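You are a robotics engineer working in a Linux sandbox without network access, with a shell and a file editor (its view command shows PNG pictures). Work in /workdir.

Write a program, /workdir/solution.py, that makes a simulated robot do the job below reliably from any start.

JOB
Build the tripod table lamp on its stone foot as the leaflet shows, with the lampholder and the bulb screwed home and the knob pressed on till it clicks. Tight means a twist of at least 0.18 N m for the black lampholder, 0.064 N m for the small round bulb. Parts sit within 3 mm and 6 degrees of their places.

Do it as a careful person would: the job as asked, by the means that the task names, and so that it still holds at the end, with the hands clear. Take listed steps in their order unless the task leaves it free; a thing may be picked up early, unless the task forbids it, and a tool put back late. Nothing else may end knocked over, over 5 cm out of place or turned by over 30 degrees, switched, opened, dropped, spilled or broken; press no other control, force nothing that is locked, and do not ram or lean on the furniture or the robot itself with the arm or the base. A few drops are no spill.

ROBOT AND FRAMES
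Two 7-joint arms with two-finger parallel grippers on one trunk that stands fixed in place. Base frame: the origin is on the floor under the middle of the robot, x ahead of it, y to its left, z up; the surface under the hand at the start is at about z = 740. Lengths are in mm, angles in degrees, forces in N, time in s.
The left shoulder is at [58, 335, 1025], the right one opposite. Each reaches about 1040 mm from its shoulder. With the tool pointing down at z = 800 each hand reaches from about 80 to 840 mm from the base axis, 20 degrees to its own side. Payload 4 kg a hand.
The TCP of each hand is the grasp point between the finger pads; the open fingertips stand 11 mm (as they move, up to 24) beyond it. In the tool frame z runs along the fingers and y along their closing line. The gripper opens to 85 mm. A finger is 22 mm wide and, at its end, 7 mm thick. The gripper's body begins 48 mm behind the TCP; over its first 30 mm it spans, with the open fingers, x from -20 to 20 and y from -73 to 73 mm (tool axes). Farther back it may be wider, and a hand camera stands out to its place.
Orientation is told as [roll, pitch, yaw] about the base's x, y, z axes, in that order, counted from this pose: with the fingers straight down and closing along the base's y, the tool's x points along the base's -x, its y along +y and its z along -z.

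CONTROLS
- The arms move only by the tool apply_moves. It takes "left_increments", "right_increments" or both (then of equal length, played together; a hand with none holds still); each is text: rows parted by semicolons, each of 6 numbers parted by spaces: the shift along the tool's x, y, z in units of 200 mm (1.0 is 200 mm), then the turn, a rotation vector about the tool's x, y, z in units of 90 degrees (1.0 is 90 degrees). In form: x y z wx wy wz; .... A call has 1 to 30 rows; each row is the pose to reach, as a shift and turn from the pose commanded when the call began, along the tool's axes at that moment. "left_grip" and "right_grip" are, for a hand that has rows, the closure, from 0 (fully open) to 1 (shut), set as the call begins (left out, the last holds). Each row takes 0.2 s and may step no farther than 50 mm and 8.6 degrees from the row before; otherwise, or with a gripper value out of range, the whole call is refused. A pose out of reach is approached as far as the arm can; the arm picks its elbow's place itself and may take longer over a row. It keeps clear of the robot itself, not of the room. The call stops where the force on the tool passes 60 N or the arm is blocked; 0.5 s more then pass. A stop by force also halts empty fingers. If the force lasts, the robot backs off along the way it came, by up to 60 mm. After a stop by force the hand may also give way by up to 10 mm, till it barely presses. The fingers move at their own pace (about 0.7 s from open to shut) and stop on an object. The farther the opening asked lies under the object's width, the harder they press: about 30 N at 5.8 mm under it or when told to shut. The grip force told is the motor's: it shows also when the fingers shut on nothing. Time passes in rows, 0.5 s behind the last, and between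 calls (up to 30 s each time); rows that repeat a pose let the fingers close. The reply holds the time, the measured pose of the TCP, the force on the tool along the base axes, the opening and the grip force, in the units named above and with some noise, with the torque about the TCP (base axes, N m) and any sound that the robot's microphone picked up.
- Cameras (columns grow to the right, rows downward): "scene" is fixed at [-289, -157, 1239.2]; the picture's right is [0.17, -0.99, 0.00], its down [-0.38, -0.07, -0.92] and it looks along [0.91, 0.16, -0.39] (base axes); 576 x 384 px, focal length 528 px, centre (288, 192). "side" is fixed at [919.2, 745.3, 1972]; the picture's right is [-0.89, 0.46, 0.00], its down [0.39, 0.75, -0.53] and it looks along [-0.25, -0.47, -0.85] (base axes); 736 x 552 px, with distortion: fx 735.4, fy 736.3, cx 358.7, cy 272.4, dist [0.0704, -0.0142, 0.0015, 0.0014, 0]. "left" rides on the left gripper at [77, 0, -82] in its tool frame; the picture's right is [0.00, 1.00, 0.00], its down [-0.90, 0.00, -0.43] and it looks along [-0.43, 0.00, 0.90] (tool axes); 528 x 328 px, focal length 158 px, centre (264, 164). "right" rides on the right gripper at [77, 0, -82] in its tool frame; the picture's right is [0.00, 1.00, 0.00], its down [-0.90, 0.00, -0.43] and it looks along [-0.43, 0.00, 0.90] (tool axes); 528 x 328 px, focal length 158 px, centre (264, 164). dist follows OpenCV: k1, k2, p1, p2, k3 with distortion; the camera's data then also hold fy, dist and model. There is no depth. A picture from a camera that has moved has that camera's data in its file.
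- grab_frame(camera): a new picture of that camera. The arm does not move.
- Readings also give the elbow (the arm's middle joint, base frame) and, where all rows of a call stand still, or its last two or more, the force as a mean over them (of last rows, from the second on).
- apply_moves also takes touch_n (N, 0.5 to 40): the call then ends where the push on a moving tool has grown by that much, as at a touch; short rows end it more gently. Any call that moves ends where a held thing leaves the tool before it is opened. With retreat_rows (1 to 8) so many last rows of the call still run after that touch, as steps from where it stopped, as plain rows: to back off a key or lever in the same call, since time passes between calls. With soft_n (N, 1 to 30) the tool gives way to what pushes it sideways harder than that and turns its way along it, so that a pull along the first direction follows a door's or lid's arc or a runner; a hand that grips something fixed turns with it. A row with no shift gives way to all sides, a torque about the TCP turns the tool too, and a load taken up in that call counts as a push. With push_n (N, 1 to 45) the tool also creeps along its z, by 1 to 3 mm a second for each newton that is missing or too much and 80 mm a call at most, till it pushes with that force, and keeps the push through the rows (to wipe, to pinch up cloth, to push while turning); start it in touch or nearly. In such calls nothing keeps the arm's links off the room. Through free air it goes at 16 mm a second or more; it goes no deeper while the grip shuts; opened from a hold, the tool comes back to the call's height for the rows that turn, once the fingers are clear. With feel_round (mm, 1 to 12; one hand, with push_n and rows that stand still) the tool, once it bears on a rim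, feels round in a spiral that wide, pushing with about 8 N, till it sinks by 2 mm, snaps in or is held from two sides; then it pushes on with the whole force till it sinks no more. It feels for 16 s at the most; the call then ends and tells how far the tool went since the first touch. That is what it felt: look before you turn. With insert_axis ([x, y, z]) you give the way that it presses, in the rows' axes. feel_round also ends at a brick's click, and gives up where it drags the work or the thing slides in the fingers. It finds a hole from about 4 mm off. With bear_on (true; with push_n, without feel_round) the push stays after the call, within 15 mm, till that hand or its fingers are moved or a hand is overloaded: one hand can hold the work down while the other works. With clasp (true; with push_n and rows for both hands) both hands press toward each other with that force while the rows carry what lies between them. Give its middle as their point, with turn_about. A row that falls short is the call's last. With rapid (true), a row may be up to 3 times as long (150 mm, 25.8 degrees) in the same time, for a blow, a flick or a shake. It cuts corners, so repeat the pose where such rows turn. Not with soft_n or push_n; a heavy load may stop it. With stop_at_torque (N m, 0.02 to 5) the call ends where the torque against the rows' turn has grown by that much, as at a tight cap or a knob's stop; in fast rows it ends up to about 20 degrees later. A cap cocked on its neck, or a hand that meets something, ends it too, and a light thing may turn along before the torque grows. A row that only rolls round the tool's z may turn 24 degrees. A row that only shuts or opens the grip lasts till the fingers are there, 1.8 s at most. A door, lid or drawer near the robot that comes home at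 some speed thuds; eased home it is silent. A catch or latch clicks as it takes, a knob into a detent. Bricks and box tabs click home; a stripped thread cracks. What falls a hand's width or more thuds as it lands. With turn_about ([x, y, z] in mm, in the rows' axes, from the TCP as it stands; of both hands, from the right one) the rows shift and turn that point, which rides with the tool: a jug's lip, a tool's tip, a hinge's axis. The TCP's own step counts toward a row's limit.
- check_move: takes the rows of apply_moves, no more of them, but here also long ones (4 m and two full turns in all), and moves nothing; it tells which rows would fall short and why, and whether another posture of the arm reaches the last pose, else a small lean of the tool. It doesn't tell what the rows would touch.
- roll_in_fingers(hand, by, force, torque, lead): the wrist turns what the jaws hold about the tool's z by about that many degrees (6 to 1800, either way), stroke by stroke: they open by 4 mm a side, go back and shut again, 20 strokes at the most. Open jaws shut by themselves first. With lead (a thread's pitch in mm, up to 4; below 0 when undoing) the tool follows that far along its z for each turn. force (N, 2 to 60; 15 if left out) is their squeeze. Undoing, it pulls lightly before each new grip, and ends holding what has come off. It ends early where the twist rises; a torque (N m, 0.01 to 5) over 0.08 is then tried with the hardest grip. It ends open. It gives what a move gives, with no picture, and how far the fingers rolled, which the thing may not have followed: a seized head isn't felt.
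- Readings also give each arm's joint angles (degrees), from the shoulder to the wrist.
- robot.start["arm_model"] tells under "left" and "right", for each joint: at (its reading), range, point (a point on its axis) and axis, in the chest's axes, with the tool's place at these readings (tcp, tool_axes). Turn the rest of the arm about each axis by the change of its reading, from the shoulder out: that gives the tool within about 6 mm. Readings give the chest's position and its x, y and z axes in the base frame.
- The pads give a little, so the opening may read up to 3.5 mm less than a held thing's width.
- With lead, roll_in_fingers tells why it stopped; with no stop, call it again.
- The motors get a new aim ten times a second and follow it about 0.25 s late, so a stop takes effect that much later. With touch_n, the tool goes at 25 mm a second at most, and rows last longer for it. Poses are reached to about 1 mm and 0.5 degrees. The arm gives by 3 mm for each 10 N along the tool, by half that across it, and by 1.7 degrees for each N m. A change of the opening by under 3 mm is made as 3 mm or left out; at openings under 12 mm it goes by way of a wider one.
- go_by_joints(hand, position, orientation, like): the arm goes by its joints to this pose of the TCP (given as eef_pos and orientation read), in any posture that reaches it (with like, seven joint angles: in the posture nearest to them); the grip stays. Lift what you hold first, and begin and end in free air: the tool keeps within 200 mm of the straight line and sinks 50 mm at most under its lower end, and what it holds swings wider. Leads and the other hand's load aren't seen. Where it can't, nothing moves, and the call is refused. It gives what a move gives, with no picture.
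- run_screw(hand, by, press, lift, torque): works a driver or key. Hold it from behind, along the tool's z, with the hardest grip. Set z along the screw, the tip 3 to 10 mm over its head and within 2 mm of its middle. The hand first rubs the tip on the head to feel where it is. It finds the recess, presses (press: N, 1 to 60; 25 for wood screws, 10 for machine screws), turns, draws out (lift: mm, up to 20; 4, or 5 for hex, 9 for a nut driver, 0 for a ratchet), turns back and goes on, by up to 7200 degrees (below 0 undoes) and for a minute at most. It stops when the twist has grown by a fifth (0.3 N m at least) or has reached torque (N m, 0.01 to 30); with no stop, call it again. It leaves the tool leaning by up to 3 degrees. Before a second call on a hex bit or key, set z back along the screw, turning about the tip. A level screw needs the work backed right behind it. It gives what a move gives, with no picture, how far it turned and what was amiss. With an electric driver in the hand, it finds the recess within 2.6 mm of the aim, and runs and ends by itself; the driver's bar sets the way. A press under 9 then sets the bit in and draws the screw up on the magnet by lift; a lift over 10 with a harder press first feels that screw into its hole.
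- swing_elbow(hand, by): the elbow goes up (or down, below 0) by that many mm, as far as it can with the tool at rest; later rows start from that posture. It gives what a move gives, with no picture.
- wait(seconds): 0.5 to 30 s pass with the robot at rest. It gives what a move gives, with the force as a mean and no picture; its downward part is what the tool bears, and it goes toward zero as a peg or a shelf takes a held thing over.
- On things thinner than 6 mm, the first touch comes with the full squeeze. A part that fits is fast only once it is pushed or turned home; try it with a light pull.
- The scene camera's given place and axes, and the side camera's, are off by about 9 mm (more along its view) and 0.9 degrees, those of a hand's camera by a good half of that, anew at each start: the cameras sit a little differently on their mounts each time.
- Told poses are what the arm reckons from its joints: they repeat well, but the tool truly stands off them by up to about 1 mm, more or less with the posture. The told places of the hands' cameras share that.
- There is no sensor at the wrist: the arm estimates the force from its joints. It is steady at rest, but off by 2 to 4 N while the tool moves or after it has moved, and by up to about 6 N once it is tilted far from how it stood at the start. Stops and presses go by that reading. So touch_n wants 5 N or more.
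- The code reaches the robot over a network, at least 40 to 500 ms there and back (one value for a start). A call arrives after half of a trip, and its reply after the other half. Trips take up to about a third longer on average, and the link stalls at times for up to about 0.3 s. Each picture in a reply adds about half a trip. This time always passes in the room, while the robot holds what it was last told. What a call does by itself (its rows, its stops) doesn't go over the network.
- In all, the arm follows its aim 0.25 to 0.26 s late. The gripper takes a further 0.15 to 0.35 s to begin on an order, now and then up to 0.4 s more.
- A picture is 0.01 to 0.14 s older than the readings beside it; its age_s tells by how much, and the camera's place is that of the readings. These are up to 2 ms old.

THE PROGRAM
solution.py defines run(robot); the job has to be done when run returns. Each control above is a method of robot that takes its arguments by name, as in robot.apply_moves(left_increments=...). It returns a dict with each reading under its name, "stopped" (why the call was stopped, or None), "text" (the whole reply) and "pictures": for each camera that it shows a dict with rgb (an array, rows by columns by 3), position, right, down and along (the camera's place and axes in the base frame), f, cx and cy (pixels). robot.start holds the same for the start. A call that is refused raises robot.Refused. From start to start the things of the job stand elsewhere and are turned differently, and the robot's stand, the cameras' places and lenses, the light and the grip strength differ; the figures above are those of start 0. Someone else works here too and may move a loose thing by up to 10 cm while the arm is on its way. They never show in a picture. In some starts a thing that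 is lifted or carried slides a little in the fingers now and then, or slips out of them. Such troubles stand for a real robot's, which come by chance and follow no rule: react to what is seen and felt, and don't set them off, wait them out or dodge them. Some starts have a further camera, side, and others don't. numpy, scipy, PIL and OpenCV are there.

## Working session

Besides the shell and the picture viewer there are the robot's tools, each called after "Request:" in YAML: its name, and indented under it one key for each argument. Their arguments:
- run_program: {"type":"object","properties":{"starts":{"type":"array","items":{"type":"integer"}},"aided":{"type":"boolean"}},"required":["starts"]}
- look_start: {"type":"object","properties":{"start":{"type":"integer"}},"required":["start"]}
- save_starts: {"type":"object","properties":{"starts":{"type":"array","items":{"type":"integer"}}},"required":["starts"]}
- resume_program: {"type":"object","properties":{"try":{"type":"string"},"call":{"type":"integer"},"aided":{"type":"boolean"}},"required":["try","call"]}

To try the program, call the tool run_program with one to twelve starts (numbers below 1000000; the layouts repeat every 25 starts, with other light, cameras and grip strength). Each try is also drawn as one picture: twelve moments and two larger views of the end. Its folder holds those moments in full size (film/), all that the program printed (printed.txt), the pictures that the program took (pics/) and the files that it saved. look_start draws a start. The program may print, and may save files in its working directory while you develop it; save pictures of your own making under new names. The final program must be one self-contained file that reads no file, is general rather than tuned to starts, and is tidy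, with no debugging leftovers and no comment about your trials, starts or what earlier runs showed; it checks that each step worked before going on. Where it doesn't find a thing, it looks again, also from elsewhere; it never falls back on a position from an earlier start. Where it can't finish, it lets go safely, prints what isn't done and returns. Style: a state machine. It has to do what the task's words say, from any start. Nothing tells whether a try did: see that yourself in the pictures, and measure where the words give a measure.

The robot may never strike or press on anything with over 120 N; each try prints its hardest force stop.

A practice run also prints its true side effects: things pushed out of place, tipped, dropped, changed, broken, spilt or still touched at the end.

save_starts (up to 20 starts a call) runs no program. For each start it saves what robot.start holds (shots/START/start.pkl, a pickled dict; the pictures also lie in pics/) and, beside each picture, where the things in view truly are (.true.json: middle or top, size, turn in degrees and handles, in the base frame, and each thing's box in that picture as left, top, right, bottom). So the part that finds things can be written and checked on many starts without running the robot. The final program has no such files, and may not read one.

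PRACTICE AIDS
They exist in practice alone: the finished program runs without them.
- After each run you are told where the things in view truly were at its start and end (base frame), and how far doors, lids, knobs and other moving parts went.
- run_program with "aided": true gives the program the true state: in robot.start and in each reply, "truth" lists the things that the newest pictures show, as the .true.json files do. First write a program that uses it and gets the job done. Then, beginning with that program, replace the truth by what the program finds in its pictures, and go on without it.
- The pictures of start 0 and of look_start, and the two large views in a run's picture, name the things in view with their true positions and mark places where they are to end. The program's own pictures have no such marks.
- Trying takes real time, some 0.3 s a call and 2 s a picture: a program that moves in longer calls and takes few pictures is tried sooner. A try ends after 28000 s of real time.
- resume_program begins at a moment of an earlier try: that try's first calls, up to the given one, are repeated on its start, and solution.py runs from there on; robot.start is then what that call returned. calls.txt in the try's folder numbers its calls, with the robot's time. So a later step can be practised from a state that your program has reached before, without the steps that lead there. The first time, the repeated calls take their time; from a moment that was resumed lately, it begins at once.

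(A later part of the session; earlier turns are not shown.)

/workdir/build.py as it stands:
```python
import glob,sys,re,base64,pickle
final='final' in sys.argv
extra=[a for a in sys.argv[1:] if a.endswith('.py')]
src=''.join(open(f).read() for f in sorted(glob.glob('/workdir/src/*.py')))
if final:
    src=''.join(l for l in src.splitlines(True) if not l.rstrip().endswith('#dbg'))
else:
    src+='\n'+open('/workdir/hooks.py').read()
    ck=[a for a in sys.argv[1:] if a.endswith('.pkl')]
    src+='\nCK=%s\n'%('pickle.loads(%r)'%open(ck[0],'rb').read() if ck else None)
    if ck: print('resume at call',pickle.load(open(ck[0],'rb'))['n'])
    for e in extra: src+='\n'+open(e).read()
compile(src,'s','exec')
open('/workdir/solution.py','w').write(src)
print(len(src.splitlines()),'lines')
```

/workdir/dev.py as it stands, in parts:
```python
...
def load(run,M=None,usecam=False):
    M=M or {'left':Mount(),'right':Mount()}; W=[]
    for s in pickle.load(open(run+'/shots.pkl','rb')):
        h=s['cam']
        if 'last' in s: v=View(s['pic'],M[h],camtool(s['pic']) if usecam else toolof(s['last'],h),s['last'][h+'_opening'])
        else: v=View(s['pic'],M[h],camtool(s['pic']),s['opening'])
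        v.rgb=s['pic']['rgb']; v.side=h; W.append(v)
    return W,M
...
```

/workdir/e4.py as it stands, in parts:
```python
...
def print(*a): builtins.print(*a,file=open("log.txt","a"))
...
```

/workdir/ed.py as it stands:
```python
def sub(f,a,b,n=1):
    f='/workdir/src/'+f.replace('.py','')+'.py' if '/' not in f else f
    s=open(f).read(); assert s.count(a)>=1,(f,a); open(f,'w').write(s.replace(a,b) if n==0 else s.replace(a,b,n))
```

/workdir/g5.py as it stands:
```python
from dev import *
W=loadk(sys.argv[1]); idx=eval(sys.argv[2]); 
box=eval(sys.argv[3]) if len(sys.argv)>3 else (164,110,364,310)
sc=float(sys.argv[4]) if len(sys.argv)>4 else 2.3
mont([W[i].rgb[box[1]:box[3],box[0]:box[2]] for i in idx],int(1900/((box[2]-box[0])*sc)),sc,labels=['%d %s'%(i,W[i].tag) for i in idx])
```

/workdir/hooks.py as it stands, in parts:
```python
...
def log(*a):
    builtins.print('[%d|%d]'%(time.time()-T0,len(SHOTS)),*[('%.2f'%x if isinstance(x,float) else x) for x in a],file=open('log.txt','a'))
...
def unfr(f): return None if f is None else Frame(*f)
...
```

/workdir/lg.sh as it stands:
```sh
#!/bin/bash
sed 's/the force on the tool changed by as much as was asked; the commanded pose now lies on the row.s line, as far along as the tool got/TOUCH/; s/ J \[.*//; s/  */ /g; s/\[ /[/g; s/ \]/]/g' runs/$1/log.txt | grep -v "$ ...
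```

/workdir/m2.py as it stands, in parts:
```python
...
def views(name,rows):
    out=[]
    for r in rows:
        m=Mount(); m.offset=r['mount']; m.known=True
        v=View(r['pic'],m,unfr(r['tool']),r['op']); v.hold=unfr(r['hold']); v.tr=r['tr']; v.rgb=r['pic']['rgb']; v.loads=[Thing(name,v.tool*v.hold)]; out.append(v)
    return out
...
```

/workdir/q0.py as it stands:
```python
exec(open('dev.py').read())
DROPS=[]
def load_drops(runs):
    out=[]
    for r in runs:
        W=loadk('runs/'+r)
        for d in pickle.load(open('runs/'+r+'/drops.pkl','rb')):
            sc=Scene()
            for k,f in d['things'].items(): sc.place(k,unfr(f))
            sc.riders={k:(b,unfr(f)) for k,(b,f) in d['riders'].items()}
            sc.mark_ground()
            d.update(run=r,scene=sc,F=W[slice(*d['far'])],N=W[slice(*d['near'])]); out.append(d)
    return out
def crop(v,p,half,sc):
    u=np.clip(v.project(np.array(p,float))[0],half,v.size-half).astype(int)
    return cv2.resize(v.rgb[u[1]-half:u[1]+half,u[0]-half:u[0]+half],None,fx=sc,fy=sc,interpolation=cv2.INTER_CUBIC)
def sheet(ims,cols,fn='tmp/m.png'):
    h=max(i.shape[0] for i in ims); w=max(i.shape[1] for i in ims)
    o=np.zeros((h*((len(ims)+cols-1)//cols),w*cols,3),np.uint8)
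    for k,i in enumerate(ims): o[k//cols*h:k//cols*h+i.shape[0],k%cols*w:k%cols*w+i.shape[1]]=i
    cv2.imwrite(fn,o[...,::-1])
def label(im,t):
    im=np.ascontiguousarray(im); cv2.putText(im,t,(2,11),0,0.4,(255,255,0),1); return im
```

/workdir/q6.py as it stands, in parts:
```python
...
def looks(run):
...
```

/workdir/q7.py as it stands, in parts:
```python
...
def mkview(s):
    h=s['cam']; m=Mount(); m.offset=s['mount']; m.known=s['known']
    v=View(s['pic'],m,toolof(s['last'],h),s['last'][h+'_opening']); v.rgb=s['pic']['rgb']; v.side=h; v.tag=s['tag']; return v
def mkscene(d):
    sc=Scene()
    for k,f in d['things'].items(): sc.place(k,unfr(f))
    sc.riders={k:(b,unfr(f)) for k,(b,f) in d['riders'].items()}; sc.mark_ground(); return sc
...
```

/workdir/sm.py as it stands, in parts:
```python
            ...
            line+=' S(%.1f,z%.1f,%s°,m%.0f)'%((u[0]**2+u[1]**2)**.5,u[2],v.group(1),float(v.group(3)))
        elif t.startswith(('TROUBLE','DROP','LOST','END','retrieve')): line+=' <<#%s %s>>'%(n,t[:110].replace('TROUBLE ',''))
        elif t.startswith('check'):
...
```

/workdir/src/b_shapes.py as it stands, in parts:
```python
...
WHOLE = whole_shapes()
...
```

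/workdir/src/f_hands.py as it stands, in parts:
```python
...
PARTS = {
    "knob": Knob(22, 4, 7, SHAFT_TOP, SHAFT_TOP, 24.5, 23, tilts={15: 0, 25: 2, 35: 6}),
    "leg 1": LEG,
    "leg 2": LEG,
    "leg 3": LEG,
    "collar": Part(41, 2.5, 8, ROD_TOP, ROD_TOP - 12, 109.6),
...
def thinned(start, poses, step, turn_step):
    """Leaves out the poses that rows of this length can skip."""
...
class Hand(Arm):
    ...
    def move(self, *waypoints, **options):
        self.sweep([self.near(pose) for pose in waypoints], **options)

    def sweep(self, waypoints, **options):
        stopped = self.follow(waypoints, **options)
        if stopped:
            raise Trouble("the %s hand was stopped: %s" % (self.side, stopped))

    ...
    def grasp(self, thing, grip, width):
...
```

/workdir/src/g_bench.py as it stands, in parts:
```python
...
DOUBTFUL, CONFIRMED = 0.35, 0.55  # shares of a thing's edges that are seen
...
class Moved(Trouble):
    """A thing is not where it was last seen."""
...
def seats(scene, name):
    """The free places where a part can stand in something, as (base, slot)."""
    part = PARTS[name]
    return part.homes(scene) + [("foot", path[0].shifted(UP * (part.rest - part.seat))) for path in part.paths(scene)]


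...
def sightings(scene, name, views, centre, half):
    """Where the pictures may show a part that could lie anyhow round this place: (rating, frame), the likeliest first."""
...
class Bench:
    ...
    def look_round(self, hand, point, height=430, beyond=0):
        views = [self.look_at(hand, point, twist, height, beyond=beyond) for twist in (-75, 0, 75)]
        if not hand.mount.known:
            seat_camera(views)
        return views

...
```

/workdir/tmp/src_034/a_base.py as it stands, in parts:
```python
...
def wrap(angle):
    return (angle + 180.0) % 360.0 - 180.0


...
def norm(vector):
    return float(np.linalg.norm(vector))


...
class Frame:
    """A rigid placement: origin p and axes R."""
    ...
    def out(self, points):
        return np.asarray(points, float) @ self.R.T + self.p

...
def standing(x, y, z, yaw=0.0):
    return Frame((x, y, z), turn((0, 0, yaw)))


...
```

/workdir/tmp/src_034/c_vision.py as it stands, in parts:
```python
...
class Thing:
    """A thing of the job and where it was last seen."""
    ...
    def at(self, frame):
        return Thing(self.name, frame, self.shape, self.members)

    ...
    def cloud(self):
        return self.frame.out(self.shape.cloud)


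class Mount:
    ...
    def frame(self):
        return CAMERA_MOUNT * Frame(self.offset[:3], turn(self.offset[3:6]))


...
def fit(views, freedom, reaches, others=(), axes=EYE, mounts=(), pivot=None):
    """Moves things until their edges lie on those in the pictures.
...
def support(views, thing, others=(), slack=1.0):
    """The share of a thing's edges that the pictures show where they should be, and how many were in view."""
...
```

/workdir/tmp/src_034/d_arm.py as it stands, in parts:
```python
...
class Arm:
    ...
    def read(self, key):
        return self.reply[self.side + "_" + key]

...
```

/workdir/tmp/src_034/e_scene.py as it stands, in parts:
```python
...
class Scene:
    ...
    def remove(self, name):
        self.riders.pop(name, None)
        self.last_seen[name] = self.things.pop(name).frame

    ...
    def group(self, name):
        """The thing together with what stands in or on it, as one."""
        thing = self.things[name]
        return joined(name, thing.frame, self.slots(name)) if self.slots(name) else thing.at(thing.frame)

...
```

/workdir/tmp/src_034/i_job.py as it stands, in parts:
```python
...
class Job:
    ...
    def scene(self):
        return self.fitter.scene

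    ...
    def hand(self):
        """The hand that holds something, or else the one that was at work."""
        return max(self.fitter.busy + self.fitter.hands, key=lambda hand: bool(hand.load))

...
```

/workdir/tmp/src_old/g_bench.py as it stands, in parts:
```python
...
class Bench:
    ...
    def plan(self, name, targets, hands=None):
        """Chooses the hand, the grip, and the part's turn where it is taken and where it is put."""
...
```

```bash
cd /workdir; ./lg.sh 035_start186 "cal " 130 | grep -A36 "===== leg 1" | grep -v offset | head -28; ./lg.sh 035_start194 "cal \|offset" 130 | grep -A60 "===== leg 1" | head -52
```

```text
[179|16] ===== leg 1 left -25.00 0.00 -6.63
[182|17] confirm rack [0.5 -0.15 0.] 0.09 0.81 170
[182|17] confirm leg 1 [0.05 0.17 0.] 0.78 44
[186|18] confirm rack [-0.42 0.29 0.] 0.06 0.80 152
[186|18] confirm leg 1 [-0.03 0.17 0.] 0.77 44
[189|18] grasp leg 1 op 10.10 off [-0.07 -0.9 0.8] [-0.1 0.17 -0.01]
[192|19] track leg 1 [0.17 0.] turn -0.2 under [-0.08 0.1 -0.14] margin -0.0 
[198|20] confirm foot [0.58 0.41 0.] 0.14 0.95 137
[207|21] track leg 1 [0.8 -0.1] turn -1.2 under [-1.07 -0.67 -0.65] margin 0.2 
[207|21] confirm foot [-0.34 -0.02 0.] 0.18 0.81 122
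[213|21] try leg 1 level 20.8 off [-0.05 -0.17] F [0.1 0.3 0.5]
[216|22] track leg 1 [1.6 -3.] turn -1.1 under [0.73 0.47 1.67] margin -0.6 
[222|22] try leg 1 level 20.4 off [-0.23 -0.5] F [-0.8 0.7 0.5]
[225|23] track leg 1 [0.5 -2.45] turn -0.3 under [0.87 0.55 1.91] margin 0.4 
[230|23] try leg 1 level 21.4 off [0.65 0.33] F [1.3 1.4 2.]
[233|24] track leg 1 [-0.3 -0.18] turn 0.2 under [0.12 0.07 0.36] margin 0.1 
[240|24] try leg 1 level 20.2 off [-0.15 -1.07] F [-0.1 -0.7 0.5]
[243|25] track leg 1 [0.6 -2.55] turn -0.4 under [0.84 0.53 1.92] margin 0.4 
[249|25] try leg 1 level 21.5 off [-0.65 0.83] F [-1.5 -0.4 0.9]
[251|26] track leg 1 [0. -0.28] turn 0.0 under [0.1 0.06 0.25] margin 0.0 
[257|26] try leg 1 level 21.4 off [1.15 0.13] F [0. 0.2 2.5]
[259|27] track leg 1 [0.2 -0.38] turn -0.1 under [0.15 0.09 0.22] margin 0.1 
[268|27] try leg 1 level 21.3 off [0.75 1.03] F [-1.3 -0.2 0.5]
[271|28] track leg 1 [0.35 -0.45] turn -0.2 under [0.18 0.12 0.2] margin 0.0 
[278|28] try leg 1 level 7.4 off [-0.45 -1.17] F [0.4 -0.1 0.7]
[282|29] confirm foot [0.32 -0.23 0.] -0.40 0.83 165
[282|29] check leg 1 [-0.15 0.4 -1.96] [0.31 -1.09 0.65] 0.98 44
[282|29] ===== leg 2 left -25.00 0.00 -6.89
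[192|17] ===== leg 1 left 0.00 0.00 -21.31
[197|18] confirm rack [0.23 -0.12 0.] -0.58 0.90 170
[197|18] confirm leg 1 [0.03 0.02 0.] 0.83 44
[213|19] confirm rack [-0.12 -0. 0.] 0.20 0.81 169
[213|19] confirm leg 1 [0.03 0.03 0.] 0.72 44
[218|19] grasp leg 1 op 9.90 off [-0.15 0.12 -0.06] [-0.1 0.07 -0.01]
[222|20] track leg 1 [0.2 -0.2] turn -0.1 under [-0. 0.01 0.14] margin 0.0 
[232|21] confirm foot [0.75 0.02 0.] -0.03 1.00 90
[242|22] track leg 1 [0.27 2.55] turn -4.0 under [-7.9 -0.21 -4.69] margin 15.8 SLID
[252|23] track leg 1 [0.7 -0.87] turn 1.6 under [3.83 0.08 1.92] margin 2.3 
[252|23] confirm foot [-0.41 -0.2 0.] -0.05 0.93 72
[260|23] try leg 1 level 20.0 off [0.08 0.04] F [-0.4 0.1 1.7]
[263|24] track leg 1 [0.5 -0.83] turn 1.0 under [2.5 0.05 1.49] margin 5.0 SLID
[269|24] try leg 1 level 20.8 off [-0.06 -0.56] F [-2.5 -0.4 0.2]
[272|25] track leg 1 [0.3 -0.17] turn 0.7 under [1.62 0.04 0.6] margin 0.4 
[278|25] try leg 1 level 20.4 off [-0.76 -0.36] F [0.6 -1. -0.4]
[281|26] track leg 1 [-0.15 0.05] turn 1.6 under [3.18 0.07 1.] margin 0.4 
[286|26] try leg 1 level 21.7 off [0.84 -0.56] F [-0.8 0. 1.9]
[289|27] track leg 1 [-0.55 0.55] turn 0.8 under [1.17 0.03 -0.05] margin 0.3 
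[295|27] try leg 1 level 20.4 off [-0.36 -0.66] F [-0.3 -0.1 0.2]
[298|28] track leg 1 [0.27 -0.37] turn 1.2 under [2.66 0.06 1.14] margin 1.5 
[303|28] try leg 1 level 20.4 off [-0.76 0.43] F [-1.5 -0.9 1.2]
[306|29] track leg 1 [0.27 -0.37] turn 1.2 under [2.66 0.06 1.14] margin 0.6 
[312|29] try leg 1 level 21.4 off [0.44 -0.26] F [0.2 -0.1 0.4]
[315|30] track leg 1 [-0.13 0.13] turn 0.4 under [0.65 0.01 0.1] margin -0.0 
[320|30] try leg 1 level 21.5 off [0.54 0.74] F [-1.1 -1.9 -0.1]
[323|31] track leg 1 [-0.4 0.45] turn 0.4 under [0.55 0.01 -0.19] margin 0.0 
[323|31] TROUBLE the leg 1 does not go in
[389|38] mount right [0.89 -2.27 2.25 -0.31 -0.06 0.43 -0.1]
[414|39] inspect 0.76 [1.44 -0.21] -2.36
[416|40] track leg 1 [-0.62 0.73] turn 0.2 under [-0.26 -0. -0.64] margin -0.0 
[429|41] confirm foot [0.56 0.23 0.] -0.08 0.99 88
[438|42] track leg 1 [0.7 1.8] turn -0.6 under [-0.26 -0.01 -2.08] margin 0.5 
[438|42] confirm foot [-0.33 -0.05 0.] 0.01 0.93 72
[445|42] try leg 1 level 22.0 off [0.18 -0.3] F [-0.7 0.7 0.9]
[449|43] track leg 1 [1.47 0.85] turn 0.1 under [1.75 0.04 -0.65] margin 2.2 
[457|43] try leg 1 level 14.8 off [-2.72 -0.1] F [-0.8 -2.1 2.4]
[460|44] track leg 1 [-0.85 -1.52] turn 2.4 under [3.84 0.08 3.08] margin 5.2 SLID
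[468|44] try leg 1 level 17.3 off [-0.69 -0.78] F [-1.2 -1. 1.]
[471|45] track leg 1 [-0.4 0.32] turn 2.0 under [3.64 0.09 0.98] margin 1.7 
[474|45] try leg 1 level 29.7 off [-0.79 -0.07] F [-2.1 -1.4 0.2]
[476|46] track leg 1 [4.23 8.28] turn -1.3 under [2.04 0.03 -8.83] margin 4.3 SLID
[482|46] try leg 1 level 21.6 off [0.9 -0.12] F [3.8 0.9 -0.9]
[485|47] track leg 1 [-0.15 0.32] turn 0.6 under [1.22 0.03 0.12] margin 0.1 
[489|47] try leg 1 level 25.5 off [1.79 0.41] F [3.6 0. 0.7]
[492|48] track leg 1 [-2.3 2.9] turn 0.7 under [-0.48 -0.01 -2.54] margin 2.6 
[502|48] try leg 1 level 7.8 off [0.04 0.22] F [-0.3 -0.9 2.1]
[506|49] confirm foot [-0.44 -0.15 0.] 0.18 0.96 146
[506|49] check leg 1 [0.06 -0.05 -1.52] [-0.2 -0.43 0.13] 1.00 44
[506|49] ===== leg 2 left -7.00 0.00 -15.42
[510|50] confirm rack [-0.09 -0.06 0.] 0.13 0.93 132
[510|50] confirm leg 2 [-0.03 -0.01 0.] 0.89 44
```

```bash
cd /workdir; python3 - <<'E'
from ed import sub
sub('f_hands','''PARKING_Z = 1140.0
''','''GENTLY = {"step": 3.5, "touch_n": 10}
PARKING_Z = 1140.0
''')
sub('g_bench','''                guard = {"touch_n": 15} if sinking else {}
                hand.sweep(thinned(hand.aim, stretch, step, step / 5.5), step=step, turn_step=step / 5.5, **guard)''',
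'''                pace = GENTLY if sinking else {"step": step}
                hand.sweep(thinned(hand.aim, stretch, step, step / 5.5), turn_step=step / 5.5, **pace)''')
sub('g_bench','''            hand.move(goal, step=8, touch_n=10)''','''            hand.move(goal, **GENTLY)''')
sub('h_fitting','''for frame in plan.path[:0:-1]], touch_n=10)''','''for frame in plan.path[:0:-1]], **GENTLY)''')
sub('h_fitting','''        hand.move(grasp(), step=4, touch_n=8)''','''        hand.move(grasp(), step=3, touch_n=8)''')
sub('g_bench','''DOUBTFUL, CONFIRMED = 0.35, 0.55  # shares of a thing's edges that are seen
GLIMPSED, RECOGNISED, UNMISTAKABLE = 1.3, 1.4, 1.6  # ratings''','''GLIMPSED, RECOGNISED, UNMISTAKABLE = 1.3, 1.4, 1.6  # ratings
OVERHEAD = 325  # the least height of a camera over the table at which the fingers clear the foot's rod''')
sub('g_bench','''def rating(views''','''def gone(view, thing, others, slack=1.0):
    """Whether a picture shows too few of a thing's edges for it to be there."""
    share, count = support([view], thing, others, slack)
    log("support", thing.name, share, count)  #dbg
    return count >= 10 and share < 0.42 - 3 / count


def rating(views''')
sub('g_bench','''        share, count = support(views[-1:], group, others)
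        log("confirm", group.name, group.frame.p - before.p, wrap(group.frame.yaw - before.yaw), share, count)  #dbg
        if share < (DOUBTFUL if group.kind == "leg" else CONFIRMED) and count >= 15:
''','''        log("confirm", group.name, group.frame.p - before.p, wrap(group.frame.yaw - before.yaw), *support(views[-1:], group, others))  #dbg
        if gone(views[-1], group, others):
''')
sub('g_bench','''        before = group.frame
''','''        before = group.frame  #dbg
''')
sub('g_bench','''            share, count = support(views[-1:], thing, others)
            log("confirm", name, thing.frame.p - scene[name].frame.p, share, count)  #dbg
            if share < DOUBTFUL and count >= 10:
''','''            log("confirm", name, thing.frame.p - scene[name].frame.p, *support(views[-1:], thing, others))  #dbg
            if gone(views[-1], thing, others):
''')
sub('g_bench','''            if norm(thing.frame.p - scene[name].frame.p) < 300 and self.doubts.count(thing.name) < 3:
                share, count = support([view], thing, scene.standing(), 2.0)
                if share < DOUBTFUL and count >= 15:
                    log("neighbour", thing.name, share, count)  #dbg
                    self.doubts.append(thing.name)
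                    raise Moved(thing.name)''','''            near = norm(thing.frame.p - scene[name].frame.p) < 300
            if near and self.doubts.count(thing.name) < 3 and gone(view, thing, scene.standing(), 2.0):
                log("neighbour", thing.name, *support([view], thing, scene.standing(), 2.0))  #dbg
                self.doubts.append(thing.name)
                raise Moved(thing.name)''')
sub('g_bench','''    log("support", thing.name, share, count)  #dbg
''','')
sub('g_bench','''scene.standing())[0] > CONFIRMED:''','''scene.standing())[0] > 0.55:''')
sub('g_bench','''twist, 260))''','''twist, OVERHEAD))''')
sub('g_bench','''0, 260))''','''0, OVERHEAD))''')
sub('h_fitting','''twist, 300) for twist''','''twist, OVERHEAD) for twist''')
sub('h_fitting','''share > 0.65 and count >= 15''','''share > 0.5 and count >= 15''')
sub('g_bench','''self.look_round(hand, centre + shift, 380), centre''','''self.look_round(hand, centre + shift, 380, -180 * bool(hand.load)), centre''')
sub('g_bench','''(6, range(-56, 57, 8), 1.0) if with_legs''','''(6, range(-56, 57, 8), 0.85) if with_legs''')
sub('g_bench','''    guesses = [(Thing(name, scene[base].frame * slot), Frame()) for base, slot in seats(scene, name)]
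''','''    found, props = [], cKDTree(scene.cloud())
    guesses = [(Thing(name, scene[base].frame * slot), Frame()) for base, slot in seats(scene, name)]
    for thing in [thing.at(thing.frame) for thing, _ in guesses]:
        fit(views, {thing: (0.7, 0.7, 1, 0, 0, 1)}, (2, 1.5), others)
        found.append((rating(views, thing, others) + 0.15, thing.frame))
''')
sub('g_bench','''    found, props = [], cKDTree(scene.cloud())
    for thing, inner in guesses:''','''    for thing, inner in guesses:''')
E
cat > q13.py <<'E'
exec(open('q7.py').read().split("SPEC=")[0])
import glob
for r in sorted(glob.glob('runs/035_*/looks.pkl')):
    L=pickle.load(open(r,'rb')); S=pickle.load(open(r.replace('looks','shots'),'rb'))
    for d in L:
        sc=mkscene(d); N=[mkview(s) for s in S[slice(*d['shots'])]]; kind=d['name'].split()[0]; g=unfr(d['frame']).out(WHOLE[kind].middle)
        F=sightings(sc,d['name'],N,g,45)
        seat=[q for q,f in F if any(norm(f.p-(sc[b].frame*s).p)<3 and f.lean<4 for b,s in seats(sc,d['name']))]
        print(r[5:17],d['name'],d['shots'],[('%.2f'%q,np.round(f.out(WHOLE[kind].middle)).tolist(),int(f.lean)) for q,f in F[:3]],'seat',np.round(seat[:3],2))
E
python3 q13.py
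```

```text
035_start176 sleeve (64, 69) [('1.74', [674.0, -241.0, 889.0], 0), ('1.59', [674.0, -241.0, 889.0], 0), ('1.58', [674.0, -239.0, 889.0], 98)] seat [1.74 1.59 1.57]
035_start176 sleeve (72, 77) [('2.26', [534.0, -230.0, 748.0], 0), ('2.16', [534.0, -230.0, 748.0], 1), ('2.16', [534.0, -230.0, 748.0], 1)] seat [ 0.15  0.   -0.05]
035_start177 bead (71, 76) [('2.08', [640.0, -106.0, 873.0], 0), ('1.91', [640.0, -106.0, 874.0], 0), ('1.87', [640.0, -106.0, 873.0], 1)] seat [2.08 1.91 1.87]
035_start177 sleeve (82, 87) [('1.86', [640.0, -106.0, 889.0], 2), ('1.79', [640.0, -106.0, 889.0], 0), ('1.62', [640.0, -104.0, 890.0], 20)] seat [1.86 1.79 1.62]
035_start180 knob (21, 26) [('1.88', [337.0, -129.0, 765.0], 0), ('1.85', [337.0, -129.0, 766.0], 0), ('1.83', [337.0, -129.0, 766.0], 1)] seat [0.1]
035_start181 cup (68, 73) [('2.08', [480.0, 339.0, 905.0], 0), ('1.89', [481.0, 339.0, 902.0], 175), ('1.89', [481.0, 339.0, 902.0], 175)] seat [2.08 1.88 1.76]
035_start183 bead (59, 64) [('2.07', [625.0, -50.0, 874.0], 0), ('1.91', [625.0, -50.0, 874.0], 0), ('1.81', [625.0, -50.0, 874.0], 5)] seat [2.07 1.91 1.63]
035_start183 shade (108, 113) [('1.84', [604.0, -285.0, 788.0], 0), ('1.75', [604.0, -285.0, 788.0], 0), ('1.75', [604.0, -285.0, 788.0], 0)] seat [ 0.15  0.   -0.05]
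035_start185 leg 3 (35, 40) [('2.37', [465.0, 349.0, 804.0], 0), ('2.16', [465.0, 349.0, 805.0], 0), ('2.15', [465.0, 349.0, 804.0], 0)] seat [2.37 2.16 2.15]
035_start185 sleeve (67, 72) [('1.85', [494.0, 356.0, 890.0], 0), ('1.69', [494.0, 356.0, 889.0], 0), ('1.64', [494.0, 356.0, 890.0], 2)] seat [1.85 1.69 1.64]
035_start186 bead (61, 66) [('2.02', [495.0, 365.0, 874.0], 0), ('1.85', [495.0, 365.0, 874.0], 0), ('1.81', [495.0, 365.0, 874.0], 1)] seat [2.02 1.85 1.81]
035_start186 sleeve (72, 77) [('1.81', [496.0, 365.0, 889.0], 0), ('1.65', [495.0, 365.0, 889.0], 0), ('1.61', [496.0, 365.0, 889.0], 3)] seat [1.81 1.65 1.61]
035_start186 shade (197, 202) [('1.60', [555.0, 155.0, 788.0], 0), ('1.45', [555.0, 155.0, 788.0], 0), ('1.44', [555.0, 155.0, 788.0], 0)] seat [ 0.15  0.   -0.05]
```

```bash
cd /workdir; cat > q14.py <<'E'
exec(open('q7.py').read().split("SPEC=")[0])
import glob
order=list(PARTS)
for r in sorted(glob.glob('runs/035_*/looks.pkl')):
    L=pickle.load(open(r,'rb')); S=pickle.load(open(r.replace('looks','shots'),'rb'))
    for d in L:
        sc=mkscene(d); N=[mkview(s) for s in S[slice(*d['shots'])]]; f=unfr(d['frame'])
        if norm((f.p-sc['foot'].frame.p)[:2])>60: continue
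        b,s=min(seats(sc,d['name']),key=lambda e:norm((sc[e[0]].frame*e[1]).p-f.p)); sc.seat(d['name'],b,s)
        nx=order[order.index(d['name'])+1]; sc.remove(nx); out=[]
        for b,s in seats(sc,nx):
            t=Thing(nx,sc[b].frame*s); fit(N,{t:(.7,.7,1,0,0,1)},(2,1.5),sc.standing()); out.append((round(rating(N,t,sc.standing()),2),[round(support([v],t,sc.standing())[0],2) for v in N]))
        print(r[5:17],'empty seat of',nx,out)
E
python3 q14.py; for r in 177 181 183 185 186; do grep "check" runs/035_start$r/log.txt | grep "bead\|cup\|sleeve" | sed 's/  */ /g'; done
```

```text
035_start176 empty seat of cup [(np.float64(0.53), [0.25, 0.27, 0.37, 0.2, 0.27])]
035_start177 empty seat of sleeve [(np.float64(0.58), [0.32, 0.27, 0.62, 0.38, 0.37])]
035_start177 empty seat of cup [(np.float64(0.55), [0.27, 0.22, 0.82, 0.18, 0.32])]
035_start181 empty seat of holder [(np.float64(0.07), [0.1, 0.08, 0.03, 0.07, 0.07])]
035_start183 empty seat of sleeve [(np.float64(0.38), [0.21, 0.2, 0.58, 0.34, 0.28])]
035_start185 empty seat of collar [(np.float64(0.28), [0.22, 0.18, 0.1, 0.14, 0.24])]
035_start185 empty seat of cup [(np.float64(0.42), [0.03, 0.23, 0.4, 0.22, 0.11])]
035_start186 empty seat of sleeve [(np.float64(0.24), [0.0, 0.21, 0.34, 0.16, 0.0])]
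035_start186 empty seat of cup [(np.float64(0.54), [0.14, 0.26, 0.49, 0.18, 0.29])]
[706|71] check bead [-0.29 -0.1 -3.21] [-0.34 1.18 -0.01] 0.84 42
[779|82] check sleeve [ 0.12 0.02 -0.21] [0.07 1.6 0. ] 0.55 22
[851|93] check cup [ 0.04 -0.01 0.33] [-0.2 0.07 0. ] 0.95 61
[426|56] check bead [-0.43 -0.2 -2.38] [ 0.26 1.55 -0.01] 0.71 41
[466|62] check sleeve [-0.46 0.1 2.52] [-0.2 0.94 0.01] 0.69 23
[514|68] check cup [-1.21 0.19 -7.11] [-0.26 3.85 0.1 ] 0.93 56
[645|59] check bead [-0.64 0.15 -4.08] [-0.51 0.99 0. ] 0.79 44
[726|70] check sleeve [-0.3 0.63 -0.31] [-0.8 1.05 -0. ] 0.69 20
[777|76] check cup [ 0.07 -0.05 0.74] [ 0.2 0.37 -0. ] 0.93 61
[483|59] check bead [-1.34 -0.57 -1.63] [0.91 0.15 0. ] 0.68 40
[539|67] check sleeve [-0.62 0.38 0.74] [-0.32 2.02 0.01] 0.57 22
[601|78] check cup [ 0.26 -0.01 1.11] [ 0.49 -0.39 0.01] 0.90 61
[508|61] check bead [-0.65 -0.16 -2.33] [-0.52 1.51 0.01] 0.65 43
[580|72] check sleeve [ 0.25 -0.37 -1.03] [-0.73 1.07 0. ] 0.49 26
[635|83] check cup [-0.18 -0.1 -0.1 ] [-0.25 1.76 0.01] 0.79 61
```

```bash
cd /workdir; python3 - <<'E'
from ed import sub
sub('g_bench','''found.append((rating(views, thing, others) + 0.15, thing.frame))''','''found.append((rating(views, thing, others) + 0.3, thing.frame))''')
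sub('h_fitting','''{thing: (1, 1, 3, 2, 2, 2)}''','''{thing: (1, 1, 1, 2, 2, 2)}''')
E
cp -r src tmp/src_036; cat x10.py; python3 build.py x10.py
```

```text
ORDER=list(PARTS); NO=start_no(); RNG=np.random.default_rng(NO)
DROP={n for i,n in enumerate(ORDER) if (i-NO)%3==0}; DOUBT={n for i,n in enumerate(ORDER) if (i-NO)%3==1}
if CK: DROP=DOUBT=set()
_aim=Fitter.aim
def aim(s,name,plan):
    if plan.base=='foot' and name in DROP:
        DROP.discard(name); h=plan.hand; g=h.aim; f=s.scene['foot'].frame.p
        q=g.p+(f-g.p)*RNG.uniform(0.0,0.8)+np.r_[RNG.uniform(-50,50,2),0]
        s.travel(h,h.aloft(h.within_reach(h.unwound(Pose(np.r_[q[:2],g.p[2]],g.azimuth,g.tilt)),5)))
        way=unit((f-g.p)*(1,1,0))*RNG.uniform(0,20)
        h.play([h.within_reach(h.aim.shifted(way*k)) for k in (1,2,3)],min(85,plan.width+8)); h.play([h.aim],0); log('DROP',name,h.tool.p); h.mind_load()
    _aim(s,name,plan)
Fitter.aim=aim
_sip=Fitter.seen_in_place
def sip(s,name,hand):
    ok=_sip(s,name,hand)
    if name in DOUBT: DOUBT.discard(name); log('DOUBT',name); return False
    return ok
Fitter.seen_in_place=sip
2608 lines
```

Request:
run_program:
  starts: [201,205,212,215]
  aided: true

```text
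start 201: the program ran to its end; ended at 2922 s after 1258 calls; force stops 0; side effects: none; picture: runs/036_start201/film.png
truly, at the start (base frame, mm): stone lamp foot middle [727.0, -220.0, 825.0], turned -123.0 degrees; oak lamp leg middle [649.0, 18.0, 804.0], turned -142.0 degrees; oak lamp leg middle [675.0, -15.0, 804.0], turned -142.0 degrees; oak lamp leg middle [701.0, -48.0, 804.0], turned -142.0 degrees; brass leg collar middle [800.0, 80.0, 748.0], turned -91.0 degrees; walnut bead middle [407.0, -138.0, 766.0], turned -129.0 degrees; brass neck sleeve middle [369.0, -184.0, 766.0], turned -129.0 degrees; brass lamp cup middle [598.0, -82.0, 746.0], turned 47.0 degrees; cream cover sleeve middle [457.0, -178.0, 774.0], turned -129.0 degrees; opal diffuser tube middle [703.0, 136.0, 786.0], turned -127.0 degrees; navy lampshade middle [546.0, -372.0, 787.0], turned -120.0 degrees; black lampholder middle [419.0, -225.0, 775.0], turned -129.0 degrees; small round bulb middle [381.0, -271.0, 779.0], turned -129.0 degrees; black dimmer knob middle [331.0, -231.0, 766.0], turned -129.0 degrees; lamp fittings board middle [394.0, -204.0, 753.0], turned -129.0 degrees; leg rack middle [673.0, -17.0, 751.0], turned -142.0 degrees
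truly, at the end (base frame, mm): stone lamp foot middle [626.0, -231.0, 825.0], turned -148.0 degrees; oak lamp leg middle [643.0, -256.0, 805.0], turned -58.0 degrees; oak lamp leg middle [596.0, -232.0, 805.0], turned -178.0 degrees; oak lamp leg middle [641.0, -204.0, 805.0], turned 62.0 degrees; brass leg collar middle [626.0, -231.0, 858.0], turned -134.0 degrees; walnut bead middle [626.0, -231.0, 874.0], turned -42.0 degrees; brass neck sleeve middle [119.0, -120.0, 53.0], turned -174.0 degrees; brass lamp cup middle [598.0, -82.0, 746.0], turned 47.0 degrees; cream cover sleeve middle [502.0, -73.0, 757.0], turned 146.0 degrees; opal diffuser tube middle [703.0, 136.0, 786.0], turned -127.0 degrees; navy lampshade middle [546.0, -372.0, 787.0], turned -120.0 degrees; black lampholder middle [413.0, -236.0, 775.0], turned -140.0 degrees; small round bulb middle [381.0, -271.0, 779.0], turned -129.0 degrees; black dimmer knob middle [601.0, -191.0, 771.0], turned -62.0 degrees
Not done: sleeve, cup, holder, cover, bulb, tube, shade (the sleeve is not where it was).

start 205: the program ran to its end; ended at 3687 s after 1616 calls; force stops 0; side effects: none; picture: runs/036_start205/film.png
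truly, at the start (base frame, mm): stone lamp foot middle [643.0, -138.0, 825.0], turned -167.0 degrees; oak lamp leg middle [543.0, 72.0, 804.0], turned -134.0 degrees; oak lamp leg middle [574.0, 43.0, 804.0], turned -134.0 degrees; oak lamp leg middle [604.0, 14.0, 804.0], turned -134.0 degrees; brass leg collar middle [757.0, 56.0, 748.0], turned 45.0 degrees; walnut bead middle [353.0, -58.0, 766.0], turned -126.0 degrees; brass neck sleeve middle [317.0, -106.0, 766.0], turned -126.0 degrees; brass lamp cup middle [636.0, 210.0, 746.0], turned 58.0 degrees; cream cover sleeve middle [405.0, -96.0, 774.0], turned -126.0 degrees; opal diffuser tube middle [496.0, -69.0, 786.0], turned -146.0 degrees; navy lampshade middle [524.0, -292.0, 787.0], turned -47.0 degrees; black lampholder middle [369.0, -144.0, 775.0], turned -126.0 degrees; small round bulb middle [334.0, -192.0, 779.0], turned -126.0 degrees; black dimmer knob middle [282.0, -154.0, 766.0], turned -126.0 degrees; leg rack middle [572.0, 41.0, 751.0], turned -134.0 degrees; lamp fittings board middle [343.0, -125.0, 753.0], turned -126.0 degrees
truly, at the end (base frame, mm): stone lamp foot middle [630.0, -134.0, 825.0], turned -151.0 degrees; oak lamp leg middle [645.0, -161.0, 805.0], turned -61.0 degrees; oak lamp leg middle [600.0, -134.0, 805.0], turned 179.0 degrees; oak lamp leg middle [646.0, -108.0, 805.0], turned 59.0 degrees; brass leg collar middle [630.0, -135.0, 857.0], turned -3.0 degrees; walnut bead middle [629.0, -135.0, 873.0], turned -49.0 degrees; brass neck sleeve middle [630.0, -135.0, 889.0], turned -39.0 degrees; brass lamp cup middle [630.0, -134.0, 904.0], turned 30.0 degrees; cream cover sleeve middle [631.0, -135.0, 916.0], turned -60.0 degrees; opal diffuser tube middle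 [630.0, -134.0, 946.0], turned 138.0 degrees; navy lampshade middle [629.0, -134.0, 949.0], turned 90.0 degrees; black lampholder middle [630.0, -134.0, 917.0], turned 29.0 degrees; small round bulb middle [630.0, -134.0, 950.0], turned -143.0 degrees; black dimmer knob middle [607.0, -93.0, 771.0], turned -76.0 degrees
The lamp is built.

start 212: the program ran to its end; ended at 1681 s after 768 calls; force stops 0; side effects: none; picture: runs/036_start212/film.png
truly, at the start (base frame, mm): stone lamp foot middle [691.0, -73.0, 825.0], turned -56.0 degrees; oak lamp leg middle [688.0, 189.0, 804.0], turned -142.0 degrees; oak lamp leg middle [714.0, 156.0, 804.0], turned -142.0 degrees; oak lamp leg middle [740.0, 123.0, 804.0], turned -142.0 degrees; brass leg collar middle [790.0, 6.0, 748.0], turned -17.0 degrees; walnut bead middle [412.0, -54.0, 766.0], turned -138.0 degrees; brass neck sleeve middle [368.0, -95.0, 766.0], turned -138.0 degrees; brass lamp cup middle [601.0, 76.0, 746.0], turned 85.0 degrees; cream cover sleeve middle [455.0, -102.0, 774.0], turned -138.0 degrees; opal diffuser tube middle [818.0, 222.0, 786.0], turned 9.0 degrees; navy lampshade middle [538.0, -239.0, 787.0], turned 137.0 degrees; black lampholder middle [411.0, -142.0, 775.0], turned -138.0 degrees; small round bulb middle [366.0, -182.0, 779.0], turned -138.0 degrees; black dimmer knob middle [323.0, -135.0, 766.0], turned -138.0 degrees; lamp fittings board middle [389.0, -118.0, 753.0], turned -138.0 degrees; leg rack middle [712.0, 154.0, 751.0], turned -142.0 degrees
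truly, at the end (base frame, mm): stone lamp foot middle [632.0, -65.0, 825.0], turned -31.0 degrees; oak lamp leg middle [601.0, -65.0, 805.0], turned 179.0 degrees; oak lamp leg middle [657.0, 175.0, 804.0], turned 33.0 degrees; oak lamp leg middle [447.0, 42.0, 745.0], turned -138.0 degrees; brass leg collar middle [790.0, 6.0, 748.0], turned -17.0 degrees; walnut bead middle [412.0, -54.0, 766.0], turned -138.0 degrees; brass neck sleeve middle [368.0, -95.0, 766.0], turned -138.0 degrees; brass lamp cup middle [601.0, 76.0, 746.0], turned 85.0 degrees; cream cover sleeve middle [427.0, -91.0, 774.0], turned -138.0 degrees; opal diffuser tube middle [818.0, 222.0, 786.0], turned 9.0 degrees; navy lampshade middle [538.0, -239.0, 787.0], turned 137.0 degrees; black lampholder middle [411.0, -142.0, 775.0], turned -138.0 degrees; small round bulb middle [366.0, -182.0, 779.0], turned -138.0 degrees; black dimmer knob middle [608.0, -105.0, 771.0], turned -90.0 degrees
Not done: leg 2, leg 3, collar, bead, sleeve, cup, holder, cover, bulb, tube, shade (the leg 2 has slid in the fingers).

start 215: the program ran to its end; ended at 1631 s after 732 calls; force stops 0; side effects: none; picture: runs/036_start215/film.png
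truly, at the start (base frame, mm): stone lamp foot middle [750.0, -76.0, 825.0], turned -138.0 degrees; oak lamp leg middle [655.0, 169.0, 804.0], turned -135.0 degrees; oak lamp leg middle [684.0, 140.0, 804.0], turned -135.0 degrees; oak lamp leg middle [714.0, 110.0, 804.0], turned -135.0 degrees; brass leg collar middle [880.0, -22.0, 748.0], turned -53.0 degrees; walnut bead middle [448.0, 13.0, 766.0], turned -122.0 degrees; brass neck sleeve middle [416.0, -37.0, 766.0], turned -122.0 degrees; brass lamp cup middle [781.0, 230.0, 746.0], turned -26.0 degrees; cream cover sleeve middle [502.0, -21.0, 774.0], turned -122.0 degrees; opal diffuser tube middle [593.0, 43.0, 786.0], turned -58.0 degrees; navy lampshade middle [555.0, -231.0, 787.0], turned 31.0 degrees; black lampholder middle [470.0, -72.0, 775.0], turned -122.0 degrees; small round bulb middle [438.0, -122.0, 779.0], turned -122.0 degrees; black dimmer knob middle [384.0, -88.0, 766.0], turned -122.0 degrees; leg rack middle [682.0, 138.0, 751.0], turned -135.0 degrees; lamp fittings board middle [443.0, -55.0, 753.0], turned -122.0 degrees
truly, at the end (base frame, mm): stone lamp foot middle [631.0, -62.0, 825.0], turned -137.0 degrees; oak lamp leg middle [601.0, -68.0, 805.0], turned -167.0 degrees; oak lamp leg middle [578.0, -7.0, 766.0], turned -95.0 degrees; oak lamp leg middle [619.0, 114.0, 761.0], turned -22.0 degrees; brass leg collar middle [880.0, -22.0, 748.0], turned -53.0 degrees; walnut bead middle [448.0, 13.0, 766.0], turned -122.0 degrees; brass neck sleeve middle [416.0, -37.0, 766.0], turned -122.0 degrees; brass lamp cup middle [781.0, 230.0, 746.0], turned -26.0 degrees; cream cover sleeve middle [465.0, -14.0, 774.0], turned -94.0 degrees; opal diffuser tube middle [591.0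, 41.0, 786.0], turned -58.0 degrees; navy lampshade middle [555.0, -231.0, 787.0], turned 31.0 degrees; black lampholder middle [470.0, -72.0, 775.0], turned -122.0 degrees; small round bulb middle [438.0, -122.0, 779.0], turned -122.0 degrees; black dimmer knob middle [599.0, -28.0, 771.0], turned 178.0 degrees
Not done: leg 2, leg 3, collar, bead, sleeve, cup, holder, cover, bulb, tube, shade (the leg 2 has slid in the fingers).
```

```bash
cd /workdir; python3 sm.py 036 | sed 's/ <<#[0-9]* the [a-z0-9 ]* has slipped out of the fingers>>//g; s/retrieve//g; s/ width [0-9]*//g; s/\.00//g'
```

```text
## 036_start201  | knob:r15(-12) <<#16 DROP knob [603.6 -231.1 969.5]>> | knob:r15 24 | leg1:r25i 8 | leg2:r25i(-12) 8 | leg3:r25i(-13) <<#50 DROP leg 3 [648.5 -211.7 1035.4]>> | leg3:r95i(-41) <<#58  leg 3 to None [443.38 -25.68 745.52] lean 67 pick 11.32 put 28 worth -41.03>> | leg3:l65i(-20) <<#66  leg 3 to rack [20.45 0. 7.8] lean 0 pick -2 put 65 worth -20.88>> | leg3:l65i(-18) <<#73  leg 3 to rack [20.45 0. 7.8] lean 0 pick -2 put 65 worth -18.37>> 8 | leg3:r25i(-13) 20 20 20 21 20 22 7 | coll:l25 110 | bead:l25(-14) 125 | slee:l25(-15) <<#115 DROP sleeve [602.1 -200.3 970.5]>> | slee:r-35(-28) <<#145  sleeve to None [506.68 -79.78 740.] lean 0 pick 50.69 put -35 worth -28.01>> <<#146 the cover is not where it was>> | slee:r-35(-24) <<#167  sleeve to None [791.68 -214.78 740.] lean 0 pick 50.69 put -35 worth -24.03>> <<#168 the sleeve is not where it was>> <<#173 there is no getting hold of the sleeve>> <<#198 the sleeve is nowhere to be seen>> | slee:l-45i(-70) <<#228  sleeve to None [535.31 -12.52 747.06] lean 90 pick 44.03 put 45 worth -70.33>> <<#229 the sleeve is not where it was>> <<#229 END ['sleeve', 'cup', 'holder', 'cover', 'bulb', 'tube', 'shade']>>
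## 036_start205  | knob:r15(-12) <<#21 the cover is not where it was>> | knob:r15(-12) 24 | leg1:l-25 <<#43 DROP leg 1 [583.6 -55.2 1035.7]>> | leg1:l-75i(-50) <<#51  leg 1 to None [779.87 160.89 745.] lean 90 pick 15 put 15 worth -50.88>> | leg1:r-35i(-18) <<#59  leg 1 to rack [20.45 -42. 7.8] lean 0 pick 55 put -35 worth -18.41>> 21 6 | leg1:r-7 <<#71 the leg 1 is not where it was>> | leg1:r-7 <<#77 the leg 1 is not where it was>> | leg1:l5i <<#82  leg 1 to rack [20.45 -42. 7.8] lean 0 pick 9.41 put 5 worth -6.36>> 16 16 16 16 2 <<#91 the leg 1 does not go in>> <<#93  leg 1 to rack [20.45 -42. 7.8] lean 0 pick None put 5.77 worth -6.69>> 22 22 22 22 22 22 22 22 22 22 22 22 22 22 22 22 22 22 22 22 8 | leg1:r-15 21 21 21 8 | leg2:l-25 21 20 21 7 | leg3:l-25(-14) 8 | coll:l25 <<#152 DROP collar [671.6 -14.3 968.]>> | coll:l25 110 | bead:l25(-13) 126 | slee:l25(-16) 142 | cup:r25 <<#186 DROP cup [677.5 105.1 962.8]>> | cup:r25 158 | hold:r0 166 | cove:l25 160 | bulb:r0 <<#215 DROP bulb [532.2 -120.6 998.1]>> | bulb:r65(-19) <<#223  bulb to None [660.15 -329.19 740.] lean 0 pick -9 put 65 worth -19.58>> | bulb:r0 185 | tube:r25 160 | shad:r25i 169 161 <<#255 END []>>
## 036_start212  | knob:r15 24 | leg1:l25i(-12) | leg1:l25i 20 20 21 21 8 | leg2:r35i(-16) <<#39 DROP leg 2 [639.1 8.7 1033.5]>> | leg2:l95i(-58) <<#47  leg 2 to None [459.48 -20.01 745.] lean 90 pick 5 put 5 worth -58.64>> | leg2:l-35(-30) <<#55  leg 2 to rack [20.45 -42. 7.8] lean 0 pick 55 put -35 worth -30.33>> <<#56 the cover is not where it was>> | leg2:l-35(-30) <<#61  leg 2 to rack [20.45 -42. 7.8] lean 0 pick 55 put -35 worth -30.27>> 6 | leg2:l65(-30) <<#71  leg 2 to rack [20.45 0. 7.8] lean 0 pick 8.67 put 65 worth -30.44>> <<#76 the rack is not where it was>> <<#85 the left hand was stopped: fell short>>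 <<#85  leg 2 to rack [20.45 0. 7.8] lean 0 pick None put 64.93 worth -34.39>> <<#87 the rack is not where it was>> <<#99 the rack is nowhere to be seen>> <<#99  leg 2 to rack [20.45 0. 7.8] lean 0 pick None put 64.93 worth -38.34>> <<#101 the leg 2 has slid in the fingers>> <<#105 the leg 2 has slid in the fingers>> <<#109 the leg 2 has slid in the fingers>> <<#113 the leg 2 has slid in the fingers>> <<#117 the leg 2 has slid in the fingers>> <<#121 the leg 2 has slid in the fingers>> <<#125 the leg 2 has slid in the fingers>> <<#127 the leg 2 has slid in the fingers>> <<#127 END ['leg 2', 'leg 3', 'collar', 'bead', 'sleeve', 'cup', 'holder', 'cover', 'bulb', 'tube', 'shade']>>
## 036_start215  | knob:r15(-14) 24 | leg1:r25i <<#22 the leg 1 has slid in the fingers>> 21 7 | leg2:l-25 <<#38 DROP leg 2 [588.1 -7.3 1035.5]>> | leg2:l55(-23) <<#46  leg 2 to rack [20.45 -42. 7.8] lean 0 pick 0.27 put 55 worth -23.86>> <<#47 the cover is not where it was>> | leg2:l55(-22) <<#52  leg 2 to rack [20.45 -42. 7.8] lean 0 pick 0.27 put 55 worth -22.09>> <<#55 the leg 2 has slid in the fingers>> <<#58  leg 2 to rack [20.45 0. 7.8] lean 0 pick None put 54.93 worth -24.56>> <<#60 the leg 2 has slid in the fingers>> <<#63  leg 2 to rack [20.45 -0. 7.8] lean 0 pick None put 54.93 worth -27.10>> <<#65 the leg 2 has slid in the fingers>> <<#68  leg 2 to rack [20.45 0. 7.8] lean 0 pick None put 54.93 worth -29.61>> <<#70 the leg 2 has slid in the fingers>> <<#73  leg 2 to rack [20.45 -0. 7.8] lean 0 pick None put 54.93 worth -32.14>> <<#75 the leg 2 has slid in the fingers>> <<#78  leg 2 to rack [20.45 0. 7.8] lean 0 pick None put 54.93 worth -34.71>> <<#80 the leg 2 has slid in the fingers>> <<#83  leg 2 to rack [20.45 -0. 7.8] lean 0 pick None put 54.93 worth -37.22>> <<#85 the leg 2 has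 slid in the fingers>> <<#88  leg 2 to rack [20.45 0. 7.8] lean 0 pick None put 54.93 worth -39.75>> <<#90 the leg 2 has slid in the fingers>> <<#93  leg 2 to rack [20.45 0. 7.8] lean 0 pick None put 54.93 worth -42.33>> <<#95 the leg 2 has slid in the fingers>> <<#98  leg 2 to rack [20.45 0. 7.8] lean 0 pick None put 54.93 worth -44.88>> <<#100 the leg 2 has slid in the fingers>> <<#103  leg 2 to rack [20.45 0. 7.8] lean 0 pick None put 54.93 worth -47.38>> <<#105 the leg 2 has slid in the fingers>> <<#108  leg 2 to rack [20.45 0. 7.8] lean 0 pick None put 54.93 worth -49.91>> <<#110 the leg 2 has slid in the fingers>> <<#113  leg 2 to rack [20.45 0. 7.8] lean 0 pick None put 54.93 worth -52.45>> <<#115 the leg 2 has slid in the fingers>> <<#118  leg 2 to rack [20.45 0. 7.8] lean 0 pick None put 54.93 worth -55>> <<#120 the leg 2 has slid in the fingers>> <<#120 END ['leg 2', 'leg 3', 'collar', 'bead', 'sleeve', 'cup', 'holder', 'cover', 'bulb', 'tube', 'shade']>>
```

```bash
cd /workdir; ./lg.sh 036_start215 "offset\|cal " 150 | sed -n '/DROP leg 2/,$p' | head -52; python3 g5.py runs/036_start215 "[53,54,55,56,57,58,59]" "(114,40,414,310)" 1.55
```

```text
[402|38] DROP leg 2 [588.1 -7.3 1035.5]
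[402|38] TROUBLE the leg 2 has slipped out of the fingers
[421|41] glimpse leg 2 2.07 [577.92 -5.45 767.] 90.00
[472|46] examine leg 2 2.09 [708.75 105.33 796.61] lean 54.7 axis [0.59 0.57 0.58]
[472|46] true [714. 110. 804.] tilt 3 yaw -135.00 err [-5.25 -4.67 -7.39]
[472|46] ends [44.41 -5.34]
[472|46] ===== leg 2 left 55.00 0.00 -23.86
[472|46] retrieve leg 2 to rack [20.45 -42. 7.8] lean 0 pick 0.27 put 55.00 width 10 worth -23.86
[481|47] confirm leg 2 [-2.18 -3.53 0.] 0.46 0.41 20
[481|47] neighbour cover 0.33 34
[481|47] TROUBLE the cover is not where it was
[525|52] examine cover 2.26 [465.18 -14.34 774.] lean 0.0 axis [0. 0. 1.]
[525|52] true [465. -14. 774.] tilt 0 yaw -94.00 err [0.18 -0.34 0.]
[525|52] ===== leg 2 left 55.00 0.00 -22.09
[525|52] retrieve leg 2 to rack [20.45 -42. 7.8] lean 0 pick 0.27 put 55.00 width 10 worth -22.09
[531|53] confirm leg 2 [0.71 0.87 0.] -0.04 0.40 20
[536|54] confirm leg 2 [0.47 -0.03 0.] 0.30 0.65 12
[540|54] grasp leg 2 op 10.10 off [0.11 -0.77 -0.23] [-1.77 0.07 -0.04]
[544|55] track end on [0.47 0.42] 5.90 20.11
[544|55] TROUBLE the leg 2 has slid in the fingers
[562|56] inspect 0.40 [3.48 0.58] 1.36
[567|57] inspect 0.35 [-6.16 -0.97] 10.93
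[572|58] inspect 0.45 [5.41 2.04] -0.95
[572|58] retrieve leg 2 to rack [20.45 0. 7.8] lean 0 pick None put 54.93 width 10 worth -24.56
[584|59] confirm rack [-0.63 -0.73 0.] -0.08 0.43 58
[595|60] track end on [0.3 0.6] 5.90 17.41
[595|60] TROUBLE the leg 2 has slid in the fingers
[613|61] inspect 0.41 [5.4 -3.3] -4.86
[618|62] inspect 0.36 [-1.32 -1.09] 4.28
[623|63] inspect 0.48 [-3.53 10.89] -4.94
[623|63] retrieve leg 2 to rack [20.45 -0. 7.8] lean 0 pick None put 54.93 width 10 worth -27.10
[636|64] confirm rack [0.22 0.36 0.] -0.13 0.49 61
[646|65] track end on [-1.87 4.77] 0.63 12.43
[646|65] TROUBLE the leg 2 has slid in the fingers
[664|66] inspect 0.40 [-3.19 -1.41] 6.02
[668|67] inspect 0.36 [-2.23 -1.24] 4.97
[673|68] inspect 0.49 [6.03 -3.63] -4.17
[673|68] retrieve leg 2 to rack [20.45 0. 7.8] lean 0 pick None put 54.93 width 10 worth -29.61
[685|69] confirm rack [-0.11 0.05 0.] -0.22 0.45 60
[697|70] track end on [-1.3 -0.2] 2.17 19.66
[697|70] TROUBLE the leg 2 has slid in the fingers
[717|71] inspect 0.49 [2.3 0.32] -5.76
[721|72] inspect 0.38 [0.73 -4.4] -3.70
[726|73] inspect 0.45 [2.95 0.58] -6.12
[726|73] retrieve leg 2 to rack [20.45 -0. 7.8] lean 0 pick None put 54.93 width 10 worth -32.14
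[738|74] confirm rack [-0.54 -0.1 0.] -0.23 0.41 58
[750|75] track end on [-1.25 -3.55] -2.10 25.61
[750|75] TROUBLE the leg 2 has slid in the fingers
[766|76] inspect 0.40 [-0.07 2.2] -8.99
[771|77] inspect 0.36 [-2.27 -0.62] -6.99
[775|78] inspect 0.51 [-1.31 4.76] -8.96
[775|78] retrieve leg 2 to rack [20.45 0. 7.8] lean 0 pick None put 54.93 width 10 worth -34.71
```

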